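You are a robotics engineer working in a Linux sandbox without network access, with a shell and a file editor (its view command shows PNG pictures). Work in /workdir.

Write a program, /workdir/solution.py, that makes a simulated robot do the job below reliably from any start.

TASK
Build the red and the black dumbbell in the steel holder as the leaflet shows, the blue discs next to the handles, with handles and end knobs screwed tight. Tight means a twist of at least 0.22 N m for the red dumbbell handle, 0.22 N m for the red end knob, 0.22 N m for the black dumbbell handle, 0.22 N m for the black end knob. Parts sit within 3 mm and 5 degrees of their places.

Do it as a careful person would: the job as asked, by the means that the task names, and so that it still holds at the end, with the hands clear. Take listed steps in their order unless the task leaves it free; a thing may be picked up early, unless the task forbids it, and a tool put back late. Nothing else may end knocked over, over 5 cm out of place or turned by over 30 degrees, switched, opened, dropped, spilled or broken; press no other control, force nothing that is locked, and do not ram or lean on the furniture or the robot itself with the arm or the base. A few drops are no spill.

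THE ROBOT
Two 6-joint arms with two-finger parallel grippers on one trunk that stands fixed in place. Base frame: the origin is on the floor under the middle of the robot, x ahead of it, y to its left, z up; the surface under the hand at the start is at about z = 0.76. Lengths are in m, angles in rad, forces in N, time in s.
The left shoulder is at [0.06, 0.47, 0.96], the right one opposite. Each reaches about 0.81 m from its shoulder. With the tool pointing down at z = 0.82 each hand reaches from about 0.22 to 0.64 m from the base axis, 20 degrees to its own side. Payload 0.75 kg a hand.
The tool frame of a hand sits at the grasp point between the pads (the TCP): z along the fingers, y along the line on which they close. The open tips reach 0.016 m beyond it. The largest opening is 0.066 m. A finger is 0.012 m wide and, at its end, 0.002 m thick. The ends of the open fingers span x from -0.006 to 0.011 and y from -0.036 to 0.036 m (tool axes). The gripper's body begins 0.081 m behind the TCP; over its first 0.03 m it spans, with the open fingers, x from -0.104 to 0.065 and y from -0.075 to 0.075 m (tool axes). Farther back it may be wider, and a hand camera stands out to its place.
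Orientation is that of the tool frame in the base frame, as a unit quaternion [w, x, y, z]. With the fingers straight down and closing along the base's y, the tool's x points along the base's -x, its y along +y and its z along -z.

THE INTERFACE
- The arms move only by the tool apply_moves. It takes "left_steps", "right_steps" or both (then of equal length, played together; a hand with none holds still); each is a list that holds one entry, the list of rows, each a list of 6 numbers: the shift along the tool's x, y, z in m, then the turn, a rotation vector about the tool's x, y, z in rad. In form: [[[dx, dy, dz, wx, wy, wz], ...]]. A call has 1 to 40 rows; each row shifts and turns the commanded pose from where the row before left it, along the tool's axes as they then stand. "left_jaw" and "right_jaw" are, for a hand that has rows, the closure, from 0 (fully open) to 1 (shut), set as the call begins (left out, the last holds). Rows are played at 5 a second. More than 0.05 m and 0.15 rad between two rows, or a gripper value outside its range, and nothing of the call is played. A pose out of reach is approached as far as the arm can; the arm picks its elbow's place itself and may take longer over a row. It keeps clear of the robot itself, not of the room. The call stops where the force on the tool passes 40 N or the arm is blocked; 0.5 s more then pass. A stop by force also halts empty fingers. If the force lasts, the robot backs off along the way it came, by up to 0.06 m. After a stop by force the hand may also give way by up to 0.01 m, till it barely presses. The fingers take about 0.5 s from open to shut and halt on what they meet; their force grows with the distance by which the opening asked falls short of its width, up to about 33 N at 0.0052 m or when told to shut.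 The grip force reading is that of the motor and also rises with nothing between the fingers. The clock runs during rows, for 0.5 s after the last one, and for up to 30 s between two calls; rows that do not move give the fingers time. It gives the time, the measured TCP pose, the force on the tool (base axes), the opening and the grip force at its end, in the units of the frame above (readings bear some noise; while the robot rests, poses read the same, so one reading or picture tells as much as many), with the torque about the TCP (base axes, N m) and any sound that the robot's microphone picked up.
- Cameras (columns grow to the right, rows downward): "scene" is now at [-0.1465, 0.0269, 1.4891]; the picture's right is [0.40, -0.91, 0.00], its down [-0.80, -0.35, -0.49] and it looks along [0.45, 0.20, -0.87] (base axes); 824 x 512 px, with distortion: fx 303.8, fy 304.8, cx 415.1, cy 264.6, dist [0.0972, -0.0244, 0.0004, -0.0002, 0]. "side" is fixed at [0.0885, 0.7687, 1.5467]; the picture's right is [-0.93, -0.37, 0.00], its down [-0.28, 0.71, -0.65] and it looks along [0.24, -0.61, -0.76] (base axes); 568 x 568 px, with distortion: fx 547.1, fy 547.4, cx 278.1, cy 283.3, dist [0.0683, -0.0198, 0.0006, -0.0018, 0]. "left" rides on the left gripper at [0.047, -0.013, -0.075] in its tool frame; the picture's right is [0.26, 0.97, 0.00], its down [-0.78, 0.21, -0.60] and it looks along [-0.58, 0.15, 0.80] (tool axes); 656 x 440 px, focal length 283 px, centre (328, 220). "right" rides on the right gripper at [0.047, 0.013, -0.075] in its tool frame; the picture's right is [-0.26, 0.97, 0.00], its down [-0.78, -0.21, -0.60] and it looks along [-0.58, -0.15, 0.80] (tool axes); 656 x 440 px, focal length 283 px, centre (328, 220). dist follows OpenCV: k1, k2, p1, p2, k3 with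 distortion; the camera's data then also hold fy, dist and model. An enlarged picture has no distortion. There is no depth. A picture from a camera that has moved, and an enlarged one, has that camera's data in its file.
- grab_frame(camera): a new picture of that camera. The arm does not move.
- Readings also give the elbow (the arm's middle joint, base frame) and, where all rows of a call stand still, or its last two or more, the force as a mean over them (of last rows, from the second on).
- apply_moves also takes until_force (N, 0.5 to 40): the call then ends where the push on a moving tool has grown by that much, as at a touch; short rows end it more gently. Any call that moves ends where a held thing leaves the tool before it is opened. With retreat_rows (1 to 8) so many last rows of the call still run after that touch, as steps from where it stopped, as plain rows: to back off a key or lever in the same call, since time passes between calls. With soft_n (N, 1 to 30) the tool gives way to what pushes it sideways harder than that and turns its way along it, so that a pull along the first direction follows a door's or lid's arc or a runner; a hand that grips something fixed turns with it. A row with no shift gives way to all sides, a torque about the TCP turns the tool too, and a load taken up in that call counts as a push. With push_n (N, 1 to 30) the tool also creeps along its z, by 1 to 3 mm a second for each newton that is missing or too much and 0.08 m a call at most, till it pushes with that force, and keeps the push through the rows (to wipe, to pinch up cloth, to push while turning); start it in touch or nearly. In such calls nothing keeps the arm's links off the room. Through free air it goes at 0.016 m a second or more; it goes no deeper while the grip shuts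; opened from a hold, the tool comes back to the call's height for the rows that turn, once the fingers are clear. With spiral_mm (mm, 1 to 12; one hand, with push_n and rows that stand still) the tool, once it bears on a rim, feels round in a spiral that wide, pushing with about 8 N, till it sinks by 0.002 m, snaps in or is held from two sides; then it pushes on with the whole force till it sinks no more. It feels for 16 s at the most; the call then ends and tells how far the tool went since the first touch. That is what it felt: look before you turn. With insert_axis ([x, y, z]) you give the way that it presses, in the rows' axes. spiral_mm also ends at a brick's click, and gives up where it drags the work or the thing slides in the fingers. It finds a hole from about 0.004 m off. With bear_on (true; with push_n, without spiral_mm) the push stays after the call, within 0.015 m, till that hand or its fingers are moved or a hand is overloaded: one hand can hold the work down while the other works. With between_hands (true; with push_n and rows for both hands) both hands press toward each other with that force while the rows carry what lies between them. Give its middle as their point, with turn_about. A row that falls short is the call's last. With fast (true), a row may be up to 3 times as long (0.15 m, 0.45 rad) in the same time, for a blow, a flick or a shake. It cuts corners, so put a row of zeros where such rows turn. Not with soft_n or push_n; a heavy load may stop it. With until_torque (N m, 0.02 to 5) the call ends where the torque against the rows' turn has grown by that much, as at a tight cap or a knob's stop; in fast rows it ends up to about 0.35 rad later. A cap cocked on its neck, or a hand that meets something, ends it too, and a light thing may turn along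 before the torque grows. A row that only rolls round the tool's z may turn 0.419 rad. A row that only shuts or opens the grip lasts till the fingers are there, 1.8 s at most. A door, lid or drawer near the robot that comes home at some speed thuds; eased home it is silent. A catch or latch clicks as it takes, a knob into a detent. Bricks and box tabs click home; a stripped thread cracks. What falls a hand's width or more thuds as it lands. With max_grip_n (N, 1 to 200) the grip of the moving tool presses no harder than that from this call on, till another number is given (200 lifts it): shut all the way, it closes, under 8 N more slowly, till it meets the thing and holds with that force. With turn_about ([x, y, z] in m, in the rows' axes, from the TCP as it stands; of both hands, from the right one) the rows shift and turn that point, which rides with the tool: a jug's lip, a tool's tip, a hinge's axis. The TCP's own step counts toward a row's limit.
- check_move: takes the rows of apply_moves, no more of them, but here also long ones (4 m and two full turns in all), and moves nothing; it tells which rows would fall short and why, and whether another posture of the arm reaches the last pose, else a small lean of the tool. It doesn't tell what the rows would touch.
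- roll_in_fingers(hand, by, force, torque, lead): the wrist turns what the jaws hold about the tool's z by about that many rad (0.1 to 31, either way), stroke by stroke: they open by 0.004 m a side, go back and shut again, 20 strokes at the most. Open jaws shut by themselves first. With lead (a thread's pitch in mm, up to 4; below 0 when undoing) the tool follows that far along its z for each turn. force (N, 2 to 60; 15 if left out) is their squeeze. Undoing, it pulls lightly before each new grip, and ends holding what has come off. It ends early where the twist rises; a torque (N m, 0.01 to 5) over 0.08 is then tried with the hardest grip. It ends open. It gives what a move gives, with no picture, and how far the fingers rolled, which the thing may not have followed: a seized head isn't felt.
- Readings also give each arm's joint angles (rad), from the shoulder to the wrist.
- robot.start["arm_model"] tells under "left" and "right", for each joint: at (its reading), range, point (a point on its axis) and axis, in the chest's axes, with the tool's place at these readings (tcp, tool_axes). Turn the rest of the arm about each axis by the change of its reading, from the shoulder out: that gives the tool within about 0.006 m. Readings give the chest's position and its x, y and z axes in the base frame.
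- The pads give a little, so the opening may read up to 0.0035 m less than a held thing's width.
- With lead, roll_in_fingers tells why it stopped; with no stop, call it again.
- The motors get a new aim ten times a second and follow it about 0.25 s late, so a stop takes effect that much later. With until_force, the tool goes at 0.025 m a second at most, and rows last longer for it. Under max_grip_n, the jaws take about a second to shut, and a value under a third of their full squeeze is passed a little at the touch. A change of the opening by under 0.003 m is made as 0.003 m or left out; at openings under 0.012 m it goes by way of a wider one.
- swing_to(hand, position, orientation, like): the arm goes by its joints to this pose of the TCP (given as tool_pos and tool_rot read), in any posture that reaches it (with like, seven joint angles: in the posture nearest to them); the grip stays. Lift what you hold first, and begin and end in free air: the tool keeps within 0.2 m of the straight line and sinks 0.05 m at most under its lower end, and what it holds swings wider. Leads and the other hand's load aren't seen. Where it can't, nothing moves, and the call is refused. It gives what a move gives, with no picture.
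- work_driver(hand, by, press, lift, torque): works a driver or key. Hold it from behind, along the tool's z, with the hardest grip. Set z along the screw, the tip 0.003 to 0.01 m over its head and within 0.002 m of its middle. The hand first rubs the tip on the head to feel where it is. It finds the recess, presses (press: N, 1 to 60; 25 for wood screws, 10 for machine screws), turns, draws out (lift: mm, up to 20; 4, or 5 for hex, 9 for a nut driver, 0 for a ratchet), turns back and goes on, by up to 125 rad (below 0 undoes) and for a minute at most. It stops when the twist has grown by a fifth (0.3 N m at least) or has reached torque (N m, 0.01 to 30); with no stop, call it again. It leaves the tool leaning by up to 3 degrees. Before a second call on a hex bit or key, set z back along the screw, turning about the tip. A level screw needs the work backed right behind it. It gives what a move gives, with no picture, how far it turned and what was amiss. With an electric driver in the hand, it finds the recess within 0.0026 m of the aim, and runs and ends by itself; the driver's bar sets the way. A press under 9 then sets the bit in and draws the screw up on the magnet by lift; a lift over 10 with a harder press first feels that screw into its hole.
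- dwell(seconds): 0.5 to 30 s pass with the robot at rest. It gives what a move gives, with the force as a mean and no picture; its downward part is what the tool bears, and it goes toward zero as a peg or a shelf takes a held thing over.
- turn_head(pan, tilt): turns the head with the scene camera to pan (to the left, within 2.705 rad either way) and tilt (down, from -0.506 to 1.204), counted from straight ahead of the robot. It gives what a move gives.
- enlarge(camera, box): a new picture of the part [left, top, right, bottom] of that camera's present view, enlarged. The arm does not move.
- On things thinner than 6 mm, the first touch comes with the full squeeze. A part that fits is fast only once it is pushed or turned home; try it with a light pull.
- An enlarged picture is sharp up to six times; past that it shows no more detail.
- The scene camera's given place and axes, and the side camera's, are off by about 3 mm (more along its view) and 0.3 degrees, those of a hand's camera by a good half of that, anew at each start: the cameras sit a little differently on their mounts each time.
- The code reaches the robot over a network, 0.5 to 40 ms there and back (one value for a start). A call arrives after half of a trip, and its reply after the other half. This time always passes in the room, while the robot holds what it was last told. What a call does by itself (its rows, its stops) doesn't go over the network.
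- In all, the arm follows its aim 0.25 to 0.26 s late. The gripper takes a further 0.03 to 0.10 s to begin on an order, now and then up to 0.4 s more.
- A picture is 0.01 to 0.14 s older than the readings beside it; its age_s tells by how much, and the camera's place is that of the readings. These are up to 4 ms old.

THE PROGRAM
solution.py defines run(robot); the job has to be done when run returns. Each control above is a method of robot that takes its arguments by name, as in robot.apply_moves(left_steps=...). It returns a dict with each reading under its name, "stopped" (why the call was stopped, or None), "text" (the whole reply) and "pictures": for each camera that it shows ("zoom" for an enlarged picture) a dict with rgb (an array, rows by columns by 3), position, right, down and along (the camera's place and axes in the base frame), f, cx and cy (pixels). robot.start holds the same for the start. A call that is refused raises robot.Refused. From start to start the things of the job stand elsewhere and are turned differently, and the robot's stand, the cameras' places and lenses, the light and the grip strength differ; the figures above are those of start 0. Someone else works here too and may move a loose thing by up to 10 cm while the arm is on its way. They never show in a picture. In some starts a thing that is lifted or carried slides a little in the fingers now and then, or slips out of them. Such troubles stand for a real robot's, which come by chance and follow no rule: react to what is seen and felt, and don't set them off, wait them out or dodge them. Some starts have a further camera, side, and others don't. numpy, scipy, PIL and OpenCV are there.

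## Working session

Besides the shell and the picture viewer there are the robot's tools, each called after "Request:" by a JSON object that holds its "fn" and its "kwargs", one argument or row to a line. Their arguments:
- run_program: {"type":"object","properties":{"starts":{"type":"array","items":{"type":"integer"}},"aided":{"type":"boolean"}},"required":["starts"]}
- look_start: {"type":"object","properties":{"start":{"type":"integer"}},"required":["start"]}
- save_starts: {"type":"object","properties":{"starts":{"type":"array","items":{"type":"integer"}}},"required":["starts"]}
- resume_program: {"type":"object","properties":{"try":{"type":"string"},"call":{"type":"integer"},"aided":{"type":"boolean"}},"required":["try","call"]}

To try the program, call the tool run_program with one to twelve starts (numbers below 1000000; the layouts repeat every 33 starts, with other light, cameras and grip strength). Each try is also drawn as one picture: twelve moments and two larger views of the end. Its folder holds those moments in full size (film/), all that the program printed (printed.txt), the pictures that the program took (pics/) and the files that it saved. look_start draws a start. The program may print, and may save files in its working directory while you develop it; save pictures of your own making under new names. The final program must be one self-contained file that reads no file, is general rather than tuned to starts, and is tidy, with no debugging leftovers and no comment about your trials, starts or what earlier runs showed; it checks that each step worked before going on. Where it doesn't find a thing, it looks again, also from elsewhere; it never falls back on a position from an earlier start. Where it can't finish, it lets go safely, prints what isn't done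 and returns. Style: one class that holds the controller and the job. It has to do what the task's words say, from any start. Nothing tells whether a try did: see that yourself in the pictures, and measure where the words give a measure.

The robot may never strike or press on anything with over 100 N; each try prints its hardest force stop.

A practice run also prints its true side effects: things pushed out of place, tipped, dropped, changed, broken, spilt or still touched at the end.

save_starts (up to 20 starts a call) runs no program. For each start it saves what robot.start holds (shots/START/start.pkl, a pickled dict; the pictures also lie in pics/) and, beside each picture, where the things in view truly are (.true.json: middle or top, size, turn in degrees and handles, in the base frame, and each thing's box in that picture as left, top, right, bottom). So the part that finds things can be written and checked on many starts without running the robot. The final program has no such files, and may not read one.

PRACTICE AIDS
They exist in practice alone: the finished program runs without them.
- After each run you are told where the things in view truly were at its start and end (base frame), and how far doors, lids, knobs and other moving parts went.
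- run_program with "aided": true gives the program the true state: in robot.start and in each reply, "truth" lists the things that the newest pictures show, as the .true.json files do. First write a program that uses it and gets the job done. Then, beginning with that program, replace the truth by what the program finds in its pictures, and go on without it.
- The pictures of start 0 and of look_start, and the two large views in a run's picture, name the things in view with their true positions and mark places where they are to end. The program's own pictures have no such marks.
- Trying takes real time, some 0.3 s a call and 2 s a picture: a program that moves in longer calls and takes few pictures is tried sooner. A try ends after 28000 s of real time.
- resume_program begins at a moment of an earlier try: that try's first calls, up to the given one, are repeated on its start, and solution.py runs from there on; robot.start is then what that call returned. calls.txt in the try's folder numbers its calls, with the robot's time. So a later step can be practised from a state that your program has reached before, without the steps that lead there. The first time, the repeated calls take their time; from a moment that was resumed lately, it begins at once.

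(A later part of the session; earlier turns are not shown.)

```bash
cd /workdir; sed -n 1,520p dev/main.py
```

```text
"""Builds the red and the black dumbbell in the steel holder, in the order of the leaflet.

The head camera finds the parts. Each arm is then calibrated from its own camera's views of the
discs, and every grip and every fit is aimed by that camera. Parts that the arm next to the holder
cannot reach are set down for it by the other arm.
"""
from contextlib import suppress
from itertools import combinations, product
from types import SimpleNamespace as Record

import cv2
import numpy as np
from numpy.linalg import norm
from scipy.optimize import least_squares
from scipy.spatial.transform import Rotation


def rot(vector):
    return cv2.Rodrigues(np.asarray(vector, float))[0]


def rotvec(matrix):
    return Rotation.from_matrix(matrix).as_rotvec()


def wrap(angle, period=2 * np.pi):
    return (angle + period / 2) % period - period / 2


def orthonormal(matrix):
    left, _, right = np.linalg.svd(matrix)
    return left @ right


def turn_between(start, end):
    """The shortest turn from one unit vector to another, as a rotation vector."""
    axis = np.cross(start, end)
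    return axis / max(norm(axis), 1e-9) * np.arctan2(norm(axis), start @ end)


def tool_frame(yaw, lean=0.0):
    """The tool pointing down, turned by yaw, its tips leaning in the direction of yaw."""
    return rot(UP * yaw) @ DOWN @ rot([0, -lean, 0])


def yaw_and_tilt(frame):
    tilt = turn_between(UP, -frame[:, 2])
    level = rot(-tilt) @ frame @ DOWN
    return heading(level[:, 0]), tilt


def lathe(profile, sides=48):
    """Points on rings of (radius, height) round the z axis."""
    angles = (np.arange(sides) + 0.5) * 2 * np.pi / sides
    return np.vstack([np.c_[r * np.cos(angles), r * np.sin(angles), np.full(sides, z)] for r, z in profile])


def puck(radius, height, sides=48, holes=(), rod=()):
    """The shape of a chamfered disc or hexagon, with a hole's edges or a rod on top."""
    profile = [(radius - 0.002, 0), (radius, 0.002), (radius, height - 0.002), (radius - 0.002, height)]
    rod = [(r, z + height) for r, z in rod]
    details = [lathe([edge], sides) for edge in profile] + [lathe([edge]) for edge in (*holes, *rod[-1:])]
    core = radius * np.cos(np.pi / sides)
    return dict(body=lathe(profile, sides), hull=lathe(profile, sides), rings=[], details=details + [lathe(rod, 24)] if rod else details,
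                solid=[(core - 0.001, 0.0013), (core, 0.002), (core, height - 0.002), (core - 0.001, height - 0.0013), *rod],
                radius=radius, shoulder=height, height=rod[-1][1] if rod else height)


def disc(radius, height, mass):
    holes = [(0.0077, 0), (0.0065, 0.0012), (0.0065, height - 0.0012), (0.0077, height)]
    return Record(**puck(radius, height, holes=holes), grip=(0.010, 2 * radius), righting_grips=[(0.010, 2 * radius)], mass=mass)


def resting(shape, frame):
    """The way from the spot under the middle of a part that rests in this attitude to its origin."""
    points = shape.hull @ frame.T
    return -np.r_[points.mean(0)[:2], points[:, 2].min()]


def tilt_of(frame):
    return np.arccos(np.clip(frame[2, 2], -1, 1))


def heading(vector):
    return np.arctan2(vector[..., 1], vector[..., 0])


def corners(low, high):
    return np.stack(np.meshgrid(*zip(low, high)), -1).reshape(-1, 3)


def lattice(*ranges):
    """All combinations of steps, for ranges given as (half width, step)."""
    axes = [np.arange(-round(half / step), round(half / step) + 1) * step for half, step in ranges]
    return np.stack(np.meshgrid(*axes), -1).reshape(-1, len(axes))


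def project(view, points):
    seen = (points - view.pos) @ view.axes
    return view.centre + view.f * seen[..., :2] / np.maximum(seen[..., 2:], 0.005)


def sample(image, pixels):
    pixels = pixels.astype(np.float32)
    return cv2.remap(image, pixels[..., 0], pixels[..., 1], cv2.INTER_LINEAR)


UP = np.array([0.0, 0.0, 1.0])
DOWN = np.diag([-1.0, 1.0, -1.0])

# Heights and sizes in metres. A part's origin is the middle of its underside.
TABLE, TRAY, SOCKET_FLOOR, SOCKET_RIM = 0.760, 0.764, 0.7725, 0.781
SOCKET_OFFSET, HEX_FLATS, THREAD_PITCH = 0.058, 0.042, 0.00175
DISCS = ('yellow', 'green', 'blue')
LEAFLET = ('end', 'yellow', 'green', 'blue', 'handle', 'blue', 'green', 'yellow', 'knob')
# Profiles, as (radius, height).
ROD = [(0.006, 0.0001), (0.00615, 0.0537), (0.00605, 0.0646), (0.005, 0.066), (0.005, 0.067)]
RUBBER = [(0.014, 0.012), (0.0152, 0.03), (0.016, 0.062), (0.0152, 0.094), (0.014, 0.112)]
SPINDLE = [(0.02, 0.001), (0.02, 0.007), *RUBBER, (0.02, 0.117), (0.02, 0.123), (0.019, 0.124), *((r, z + 0.124) for r, z in ROD)]
# body: the coloured piece; hull: what it rests on; rings: further edges; details: edges that only a
# close-up shows; solid: the profile that may hide these edges; shoulder: where the next part comes
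# to lie; grip: the height and width at which it is carried; turning_grip: the same, for screwing it;
# righting_grips: the same, for standing it up.
KINDS = dict(
    yellow=disc(0.024, 0.015, 0.2), green=disc(0.027, 0.0175, 0.3), blue=disc(0.029, 0.020, 0.4),
    knob=Record(**puck(0.02425, 0.022, 6, holes=[(0.0065, 0)]), grip=(0.011, HEX_FLATS), turning_grip=(0.014, HEX_FLATS),
                righting_grips=[(0.011, HEX_FLATS)], mass=0.22),
    end=Record(**puck(0.02425, 0.022, 6, rod=ROD), grip=(0.074, 0.012), righting_grips=[(0.068, 0.012), (0.05, 0.012)], mass=0.3),
    handle=Record(body=lathe(RUBBER, 24), hull=lathe([(0.02, 0), (0.02, 0.124)]), rings=[lathe([SPINDLE[i]]) for i in (1, 8)],
                  details=[lathe([SPINDLE[i]]) for i in (0, 7, 9, -1)] + [lathe(SPINDLE[10:], 24)], solid=SPINDLE, radius=0.020,
                  shoulder=0.124, height=0.191, grip=(0.140, 0.012), turning_grip=(0.119, 0.040),
                  righting_grips=[(0.119, 0.040), (0.145, 0.012), (0.175, 0.012)], mass=0.45))
# How far over their seats the threaded parts rest before they are screwed, and the twist that they get.
THREADS, TIGHT = dict(handle=0.0053, knob=0.0106), 0.36
HOLDER = Record(body=corners((-0.105, -0.05, 0.001), (0.105, 0.05, 0.0095)), hull=np.zeros((1, 3)), details=[], solid=[],
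                rings=[lathe([(0.0338, SOCKET_RIM - TABLE)], 6) + [side * SOCKET_OFFSET, 0, 0] for side in (-1, 1)])
ROD_TIP = Record(body=None, rings=[], details=[lathe([ROD[i]], 32) - UP * 0.067 for i in (1, 2, 4)],
                 solid=[(r, z - 0.067) for r, z in ROD])
# Attitudes in which a fallen part is looked for, and how far a fit may shift and turn from a guess.
ATTITUDES = [rot(UP * yaw) @ rot([0, tilt, 0]) for tilt, step, end in ((90, 12, 180), (70, 20, 360), (45, 30, 360), (22, 45, 360))
             for tilt, yaw in np.radians([(tilt, yaw) for yaw in range(0, end, step)])]
STANDING, RAISED, FALLEN = np.array([[0.005, 0.005, 0, 0, 0, 0.3], [0.005, 0.005, 0.003, 0, 0, 0.3], [0.005, 0.005, 0.004, 0.12, 0.12, 0.12]])

# The arm: its moving joints, how far friction lets each lag, and the stiffness of each (N m / rad).
JOINTS = [0, 1, 3, 4, 5, 6]
DEADBAND = np.radians([0.2, 0.38, 0.42, 0.12, 0.17, 0.32])
STIFFNESS = np.array([170.0, 170.0, 170.0, 60.0, 40.0, 20.0])
BACK_OFF = np.array([1, -1, -1, 1, 1, 1])
SIDEWAYS = np.array([True, False, False, True, False, True])
RUN_UP = (1, 1, 1, 0.85, 0.7, 0.6, 0.5, 0.4, 0.3, 0.2, 0.1, 0, 0)
UPPER_ARM, FOREARM, HAND, REACH, ROLL_RANGE = 0.3058, 0.300, 0.1997, 0.592, np.radians(165)
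PINCH = np.array([0.0015, 0.0, 0.008])
GRIPPER = [((-0.104, -0.075, -0.16), (0.065, 0.075, -0.081)), ((0.025, -0.035, -0.11), (0.07, 0.035, -0.058)),
           ((-0.015, -0.06, -0.081), (0.025, 0.06, -0.03)), ((-0.006, -0.042, -0.03), (0.015, 0.042, 0.016))]
# Expected size of the calibration's terms: joint offsets, shift and tilt of the arm's base,
# shift and tilt of its camera.
FIT_SPREAD = np.repeat([0.05, 0.05, 0.006, 0.006, 0.002, 0.003], 3)
LEANS, MOST_LEAN = np.radians([0, 8, 14, 20, 26, 32, -14, -26]), np.radians(38)
HEXAGON = np.arange(6) * np.pi / 3
ATTEMPTS = 7


class DumbbellBuilder:
    def __init__(self, robot):
        self.robot, self.reply = robot, robot.start
        self.arms = {name: self.new_arm(name) for name in ('left', 'right')}
        self.parts, self.holder, self.bare_table, self.felt = [], None, [], []
        self.towers = {colour: Record(colour=colour, parts=[], side=0) for colour in ('red', 'black')}

    # ---------------------------------------------------------------- arm model

    def new_arm(self, name):
        model, chest = self.reply['arm_model'][name], np.array(self.reply['chest position'])
        axes, points = np.array(model['axis'])[JOINTS], np.array(model['point'])[JOINTS] + chest
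        arm = Record(name=name, at=np.array(model['at'])[JOINTS], axes=axes / norm(axes, axis=1)[:, None],
                     points=points, shoulder=points[1], tcp=np.array(model['tcp']) + chest,
                     frame=orthonormal(np.array(model['tool_axes']).T), fit=np.zeros(18),
                     lead=np.zeros(6), mounts=[], camera=None, held=None, parked=False)
        arm.aim = arm.anchor = self.joints(arm)
        return arm

    def chain(self, arm, q):
        """The TCP's place and axes, and the Jacobian, at these joint angles."""
        turn, shift, axes, points = np.eye(3), np.zeros(3), [], []
        for axis, point, angle in zip(arm.axes, arm.points, q - arm.at):
            axes.append(turn @ axis)
            points.append(turn @ point + shift)
            step = rot(axis * angle)
            shift, turn = shift + turn @ (point - step @ point), turn @ step
        pos, axes = turn @ arm.tcp + shift, np.array(axes)
        return pos, turn @ arm.frame, np.vstack([np.cross(axes, pos - np.array(points)).T, axes.T])

    def inverse(self, arm, pos, frame, q):
        for _ in range(40):
            here, axes, jacobian = self.chain(arm, q)
            miss = np.r_[pos - here, rotvec(frame @ axes.T)]
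            if norm(miss) < 1e-7:
                return q
            step = np.linalg.solve(jacobian.T @ jacobian + 1e-8 * np.eye(6), jacobian.T @ miss)
            q = q + step * min(1, 0.4 / abs(step).max())
        raise RuntimeError(f'the {arm.name} arm cannot reach {np.round(pos, 3)}')

    def joints(self, arm):
        w, x, y, z = self.reply[arm.name + '_tool_rot']
        return self.inverse(arm, np.array(self.reply[arm.name + '_tool_pos']),
                            Rotation.from_quat([x, y, z, w]).as_matrix(),
                            np.array(self.reply[arm.name + '_joint angles'])[JOINTS])

    def pose(self, arm, q=None, fit=None):
        """Where the tool truly is when the joints read q."""
        q, fit = self.joints(arm) if q is None else q, arm.fit if fit is None else fit
        pos, frame, _ = self.chain(arm, q + fit[:6])
        tilt = rot(fit[9:12])
        return tilt @ (pos - arm.shoulder) + arm.shoulder + fit[6:9], tilt @ frame

    def joints_for(self, arm, pos, frame, near):
        back = rot(-arm.fit[9:12])
        pos = back @ (pos - arm.shoulder - arm.fit[6:9]) + arm.shoulder
        return self.inverse(arm, pos, back @ frame, near + arm.fit[:6]) - arm.fit[:6]

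    def sag(self, arm, q):
        """How far the joints must be led to carry what the hand holds."""
        mass = arm.held.part.shape.mass if arm.held else 0.0
        return self.chain(arm, q)[2][2] * 9.81 * mass / STIFFNESS

    def bearing(self, arm, pos):
        return heading(pos - arm.shoulder)

    def overreach(self, arm, pos, frame):
        return norm(pos - HAND * frame[..., 2] - arm.shoulder - arm.fit[6:9], axis=-1) - REACH

    def within_reach(self, arm, points, frames, anchor=np.zeros(3)):
        """Tool poses with the tool's point `anchor` at the points, leant outward as far as reach demands."""
        points, frames = np.reshape(points, (-1, 3)), np.array(frames).reshape(-1, 3, 3)
        bearing = self.bearing(arm, points)
        outward = np.c_[np.sin(bearing), -np.cos(bearing), np.zeros(len(points))]
        for _ in range(8):
            excess = np.clip(self.overreach(arm, points - frames @ anchor, frames), 0, 0.03)
            if excess.max() < 0.0003:
                break
            frames = Rotation.from_rotvec(outward * excess[:, None] / 0.17).as_matrix() @ frames
        return points - frames @ anchor, frames

    # ---------------------------------------------------------------- motion

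    def command(self, arm, aims, jaw=None, **options):
        """Leads the joints through the aims; tells why it stopped, if it did. Rows hold four decimals."""
        rows, (pos, frame, _) = [], self.chain(arm, arm.aim)
        for aim in aims:
            end, axes, _ = self.chain(arm, aim)
            count = int(max(norm(end - pos) / 0.045, norm(rotvec(frame.T @ axes)) / 0.14)) + 1
            for q in np.linspace(arm.aim, aim, count + 1)[1:]:
                end, axes, _ = self.chain(arm, q)
                row = np.r_[frame.T @ (end - pos), rotvec(frame.T @ axes)].round(4)
                pos, frame = pos + frame @ row[:3], frame @ rot(row[3:])
                rows.append(row.tolist())
            arm.aim = aim
        arm.aim = self.inverse(arm, pos, frame, arm.aim)
        if jaw is not None:
            options[arm.name + '_jaw'] = jaw
        arm.parked = False
        for first in range(0, len(rows), 40):
            self.reply = self.robot.apply_moves(**{arm.name + '_steps': [rows[first:first + 40]]}, **options)
            if self.reply['stopped']:
                arm.aim = arm.anchor = self.joints(arm)
                arm.lead = np.zeros(6)
                break
        if arm.held and self.gap(arm) < arm.held.gap - 0.008:
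            (pos, frame), part = self.pose(arm), arm.held.part
            part.pos, part.frame = np.r_[(pos + frame @ arm.held.pos)[:2], TRAY], np.eye(3)
            part.lost, arm.held = True, None
            raise RuntimeError(f'the {part.name} slipped out of the {arm.name} hand')
        if self.reply['stopped'] and 'until_torque' not in options:
            raise RuntimeError(f'the {arm.name} arm was stopped: {self.reply["stopped"]}')
        return self.reply['stopped']

    def follow(self, arm, poses, **options):
        """Takes the tool through true poses, leading each joint by its friction and its load."""
        aims = []
        for pos, frame in poses:
            goal = self.joints_for(arm, pos, frame, arm.anchor)
            moved = abs(goal - arm.anchor) > 0.001
            arm.lead = np.where(moved, np.sign(goal - arm.anchor) * DEADBAND, arm.lead)
            arm.anchor = np.where(moved, goal, arm.anchor)
            aims.append(goal + arm.lead + self.sag(arm, goal))
        return self.command(arm, aims + aims[-1:], **options)

    def settle(self, arm):
        """In free air the motors' aim, which no reading tells, lies within the friction of the joints."""
        q = arm.anchor = self.joints(arm)
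        arm.lead = np.clip(arm.aim - self.sag(arm, q) - q, -DEADBAND, DEADBAND)
        arm.aim = q + arm.lead + self.sag(arm, q)

    def line(self, arm, start, end, step=0.03):
        """Poses on a straight line; the hand turns the way round that its wrist allows."""
        (pos0, frame0), (pos1, frame1) = start, end
        (yaw0, tilt0), (yaw1, tilt1) = yaw_and_tilt(frame0), yaw_and_tilt(frame1)
        yaw0, yaw1 = (self.bearing(arm, p) + wrap(y - self.bearing(arm, p)) for p, y in ((pos0, yaw0), (pos1, yaw1)))
        count = int(max(norm(pos1 - pos0) / step, np.hypot(yaw1 - yaw0, norm(tilt1 - tilt0)) / 0.12)) + 1
        share = np.linspace(0, 1, count + 1)[1:, None]
        frames = Rotation.from_rotvec(tilt0 + share * (tilt1 - tilt0)) * Rotation.from_rotvec(UP * (yaw0 + share * (yaw1 - yaw0)))
        return self.within_reach(arm, pos0 + share * (pos1 - pos0), frames.as_matrix() @ DOWN)

    def glide(self, arm, pos, frame, step=0.015):
        self.follow(arm, zip(*self.line(arm, self.pose(arm), (pos, frame), step)))
        self.settle(arm)

    def align(self, arm, pos, frame, tolerance):
        """Comes to rest on a pose from above.

        The joints stick, so those that move the hand sideways and those that move it up and out
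        each repeat the same run-up until they have stopped in the right place."""
        point = arm.held.pos if arm.held else PINCH
        goal = self.joints_for(arm, pos, frame, self.joints(arm))
        rising = np.linalg.solve(self.chain(arm, goal)[2], [0, 0, 0.012, 0, 0, 0])
        side = np.where(abs(rising) > DEADBAND / 2, np.sign(rising), BACK_OFF)
        back, sag = side * np.clip(abs(rising), 3 * DEADBAND, 0.1), self.sag(arm, goal)
        arm.lead, astray, q = np.where(SIDEWAYS, 0, -side * DEADBAND), np.ones(6, bool), goal
        for attempt in range(10):
            end = np.where(astray, goal - side * DEADBAND, q + arm.lead) + sag
            self.command(arm, [end + astray * back * share for share in RUN_UP])
            q = self.joints(arm)
            here, axes = self.pose(arm, q)
            miss = (here + axes @ point - pos - frame @ point) @ rot(UP * self.bearing(arm, pos))
            out, across, up = abs(miss) > np.array([1, 1, 3]) * tolerance * (1 + attempt / 8)
            tried, astray = astray, np.where(SIDEWAYS, across, out or up)
            arm.aim = arm.aim + tried * (q - goal) * np.where(astray, 0.9 if attempt == 0 else 0.5, 1)
            if not astray.any():
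                break
        arm.anchor = q

    def plumb(self, arm, height, step=0.003):
        """Takes the TCP straight up or down to a height; gives how far above that it stays."""
        pos, frame = self.pose(arm, arm.anchor)
        heights = np.linspace(pos[2], height, int(abs(height - pos[2]) / step) + 2)[1:]
        points = np.array([[pos[0], pos[1], z] for z in heights])
        self.follow(arm, zip(*self.within_reach(arm, points, [frame] * len(points))))
        return self.pose(arm)[0][2] - height

    def sink(self, arm, height, slack, step=0.0015):
        """Goes down to a height, and presses on gently while it lags; tells whether it came within `slack`."""
        return any(self.plumb(arm, height - extra, step) - extra < slack for extra in (0, 0.003, 0.006))

    def gap(self, arm):
        return self.reply[arm.name + '_finger_gap']

    def open_hand(self, arm):
        for _ in range(3):
            self.command(arm, [arm.aim] * 2, jaw=0, max_grip_n=200)
            if self.gap(arm) > 0.063:
                break

    def shut_hand(self, arm, force=200):
        for _ in range(4):
            self.command(arm, [arm.aim] * 2, jaw=1, max_grip_n=force)
            if self.reply[arm.name + '_grasp_force'] > min(15, 0.7 * force):
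                break

    # ---------------------------------------------------------------- room to move

    def obstacles(self, ignore=(), above=0.0):
        """Rows of x, y, z and radius for the parts, the trays' pins, the things behind the work and all that was felt."""
        rows = [[*(part.slot + UP * 0.01), 0.007] for part in self.parts if norm(part.slot - part.pos) > 0.01] + self.felt
        for part in self.parts:
            if not any(part is other for other in [*ignore, *(arm.held.part for arm in self.arms.values() if arm.held)]):
                shape, bulge = part.shape, UP * np.sin(tilt_of(part.frame))
                for top, radius in ((shape.shoulder, shape.radius), (shape.height, 0.006)):
                    rows += [[*(part.pos + part.frame[:, 2] * h + bulge * radius), radius] for h in np.arange(top, 0, -0.025)]
        back = max(part.slot[0] for part in self.parts) + 0.11
        rows += [[back + 0.4 * (z - TABLE), y, z, 0.01] for z in (0.86, 0.89, 0.92, 0.95, 0.98)
                 for y in self.holder.pos[1] + np.arange(-0.24, 0.25, 0.04)]
        return np.array([row for row in rows if row[2] > above])

    def forearm(self, arm, positions, frames):
        """For each tool pose, the wrist and the way to it from the elbow."""
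        wrist = positions - HAND * frames[..., 2]
        span = norm(wrist - arm.shoulder, axis=1)[:, None]
        along = (wrist - arm.shoulder) / span
        upward = UP - along * along[:, 2:]
        rise = np.sqrt(np.maximum(UPPER_ARM * FOREARM - span ** 2 / 4, 0))
        return wrist, along * span / 2 - upward / norm(upward, axis=1)[:, None] * rise

    def clearance(self, arm, positions, frames, obstacles):
        """For each tool pose, the least distance of gripper, load and forearm from the obstacles."""
        points, radii = obstacles[:, :3], obstacles[:, 3]
        local = (points - positions[:, None]) @ frames
        boxes = [(low, high, 0.0) for low, high in GRIPPER]
        if arm.held:
            shape, held = arm.held.part.shape, arm.held
            for h in np.arange(0, shape.shoulder, 0.025):
                foot = held.pos + held.frame[:, 2] * h
                boxes.append((foot - 0.025 * UP, foot, shape.radius))
        least = np.full(len(positions), np.inf)
        for low, high, rounding in boxes:
            outside = np.maximum(np.array(low) - local, local - high)
            sideways = np.hypot(*np.maximum(outside[..., :2], 0).transpose(2, 0, 1)) + np.minimum(outside[..., :2].max(-1), 0)
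            least = np.minimum(least, np.maximum(sideways - radii - rounding, outside[..., 2]).min(1))
        wrist, forearm = self.forearm(arm, positions, frames)
        offset = points - (wrist - forearm)[:, None]
        share = np.clip(offset @ forearm[..., None] / FOREARM ** 2, 0, 1)
        return np.minimum(least, (norm(offset - share * forearm[:, None], axis=2) - radii - 0.04).min(1))

    def travel(self, arm, pos, frame):
        """Moves from one pose in free air to another, over or round whatever stands between them."""
        start, axes = self.pose(arm)
        obstacles = self.obstacles(above=TRAY + 0.03)
        hang = norm(arm.held.pos) if arm.held else 0.016
        across = np.cross(UP, pos - start) / max(norm((pos - start)[:2]), 1e-6)
        best = (np.inf, None)
        for height in np.arange(TRAY + 0.05 + hang, 1.12 + hang / 2, 0.03):
            first, last = (np.r_[p[:2], max(p[2], height)] for p in (start, pos))
            climb = first[2] - start[2] + last[2] - pos[2]
            for swerve in (0, 0.06, -0.06, 0.12, -0.12, 0.18, -0.18):
                if climb + abs(swerve) > best[0]:
                    continue
                points, frames = self.line(arm, (first, axes), (last, frame), 0.03 / (1 + 8 * abs(swerve)))
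                bow = np.sin(np.linspace(0, np.pi, len(points) + 1)[1:, None]) * across * swerve
                points, frames = self.within_reach(arm, points + bow, frames)
                reach = norm((points - arm.shoulder)[:, :2], axis=1)
                room = self.clearance(arm, points, frames, obstacles)
                cost = (climb + abs(swerve) + 20 * np.maximum(0.03 - room, 0).max() + 4 * np.maximum(0.03 - room, 0).mean()
                        + 20 * max(0.2 - reach.min(), 0) + 2 * max(0.85 + frames[:, 2, 2].max(), 0))
                if cost < best[0]:
                    best = (cost, first, last, list(zip(points, frames)))
        _, first, last, poses = best
        rise = list(zip(*self.line(arm, (start, axes), (first, axes), 0.02)))
        descent = list(zip(*self.line(arm, (last, frame), (pos, frame), 0.02)))
        self.follow(arm, rise + poses + descent)
        self.settle(arm)

    def park(self, arm):
        if not arm.parked:
            pos = arm.shoulder + [0.24, 0.13 * np.sign(arm.shoulder[1]), 0.14]
            if self.parts:
                self.travel(arm, pos, tool_frame(0))
            else:
                start, axes = self.pose(arm)
                self.glide(arm, np.r_[start[:2], max(start[2], pos[2])], axes, 0.03)
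                self.glide(arm, pos, tool_frame(0), 0.04)
            arm.parked = True

    def strain(self, arm, point, rise, frames, obstacles):
        """For each attitude of the tool, the cost of having its pinch at a point and up to `rise` above.

        It grows near the end of the reach, near obstacles and the table, and with the wrist straight or bent hard.
        The least room that the tool has there is given along with it."""
        cost, least, body = 0, np.inf, np.vstack([corners(*box) for box in GRIPPER[:2]])
        for height in (0, rise):
            positions = point + UP * height - frames @ PINCH
            excess = self.overreach(arm, positions, frames)
            room = np.minimum(self.clearance(arm, positions, frames, obstacles), positions[:, 2] + (frames[:, 2] @ body.T).min(1) - TABLE)
            bend = np.arccos(np.clip((self.forearm(arm, positions, frames)[1] * frames[..., 2]).sum(1) / FOREARM, -1, 1))
            cost = (cost + 1000 * np.maximum(excess, 0) + 20 * np.maximum(excess + 0.015, 0)
                    + 3000 * np.maximum(0.018 - room, 0) ** 2 + 30 * np.maximum(abs(bend - 1.2) - 0.85, 0))
            least = np.minimum(least, room)
        return cost, least

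    def posture(self, arm, point, rise, lean, obstacles, yaws=None):
        """The best of these yaws, or of all, for the tool to have its pinch at a point; with its cost."""
        bearing = self.bearing(arm, point)
        rolls = np.radians(np.arange(-150, 151, 15)) if yaws is None else wrap(np.asarray(yaws) - bearing)
        frames = np.array([tool_frame(bearing + roll, lean) for roll in rolls])
        cost, room = self.strain(arm, point, rise, frames, obstacles)
        cost += 0.1 * abs(rolls) + abs(lean) + 6 * lean ** 2 + 100 * (abs(rolls) > ROLL_RANGE - abs(lean) / 3)
        return Record(arm=arm, cost=cost.min(), room=room[cost.argmin()], yaw=bearing + rolls[cost.argmin()], lean=lean)

    def station(self, arm, place, distance, roll, lean=0.0):
        """Takes the hand's camera to about this distance over a place, or higher where something is in the way."""
        frame = tool_frame(self.bearing(arm, place) + roll, lean)
        pos = place - frame @ [0.047 - 0.3 * distance, 0, distance - 0.075]
        while self.clearance(arm, *self.within_reach(arm, pos, frame), self.obstacles())[0] < 0.03 and pos[2] < 1.1:
            pos = pos + UP * 0.03
        self.travel(arm, pos, frame)

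    # ---------------------------------------------------------------- seeing

    def look(self, camera, around=None, width=None):
        """A picture with its camera; enlarged to `width` pixels round a pixel if these are given."""
        if around is None:
            picture = self.robot.grab_frame(camera=camera)['pictures'][camera]
        else:
            full = np.array(self.robot.start['pictures'][camera]['rgb'].shape[1::-1])
            size = np.round(full * min(width / full[0], 1))
            corner = np.clip(np.round(around - size / 2), 0, full - size)
            box = [int(v) for v in (*corner, *(corner + size))]
            picture = self.robot.enlarge(camera=camera, box=box)['pictures']['zoom']
        view = self.new_view(picture)
        if camera in self.arms:
            arm = self.arms[camera]
            view.q, view.gap = self.joints(arm), self.gap(arm)
            pos, frame, _ = self.chain(arm, view.q)
            view.mount = np.c_[frame.T @ view.axes, frame.T @ (view.pos - pos)]
            arm.mounts.append(view.mount)
            if around is None:
                arm.camera = Record(mount=view.mount, f=view.f, centre=view.centre, size=view.clear.shape)
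            self.hide_fingers(self.on_tool(arm, view), view.gap)
            view = self.in_room(arm, view)
        return view

    def new_view(self, picture):
        rgb = picture['rgb']
        smooth = cv2.GaussianBlur(rgb, (0, 0), 0.7)
        hue, saturation, value = cv2.cvtColor(smooth, cv2.COLOR_RGB2HSV).astype(int).transpose(2, 0, 1)
        light = np.percentile(value, 80)
        wood = (hue > 11) & (hue < 27) & (saturation > 45) & (saturation < 125) & (value > 0.5 * light)
        warmth = (smooth[..., 0] - smooth[..., 2].astype(float)) / (smooth.sum(2) + 1)
        wood_warmth, wood_saturation = (np.median(warmth[wood]), np.median(saturation[wood])) if wood.mean() > 0.05 else (0.12, 85)
        masks = dict(yellow=(hue > 17) & (hue < 36) & (saturation > wood_saturation + 55) & (value > 55),
                     green=(hue > 48) & (hue < 85) & (saturation > 85) & (value > 30),
                     blue=(hue > 100) & (hue < 122) & (saturation > 105) & (value > 45),
                     red=((hue < 7) | (hue > 168)) & (saturation > 105) & (value > 35),
                     black=np.clip(np.log(0.75 * light / (value + 1)), 0, 1.2) * (saturation < 90),
                     steel=(warmth < wood_warmth - 0.06) & (saturation < 90))
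        return Record(image=rgb.astype(np.float32), masks={k: m.astype(np.float32) for k, m in dict(masks, wood=wood).items()},
                      clear=np.ones(rgb.shape[:2], np.float32), f=picture['f'], pos=np.array(picture['position']),
                      centre=np.array([picture['cx'], picture['cy']]) - 0.5,
                      axes=orthonormal(np.stack([picture['right'], picture['down'], picture['along']], 1)))

    def on_tool(self, arm, view, fit=None, mount=None):
        """A hand camera's view in the tool's frame."""
```

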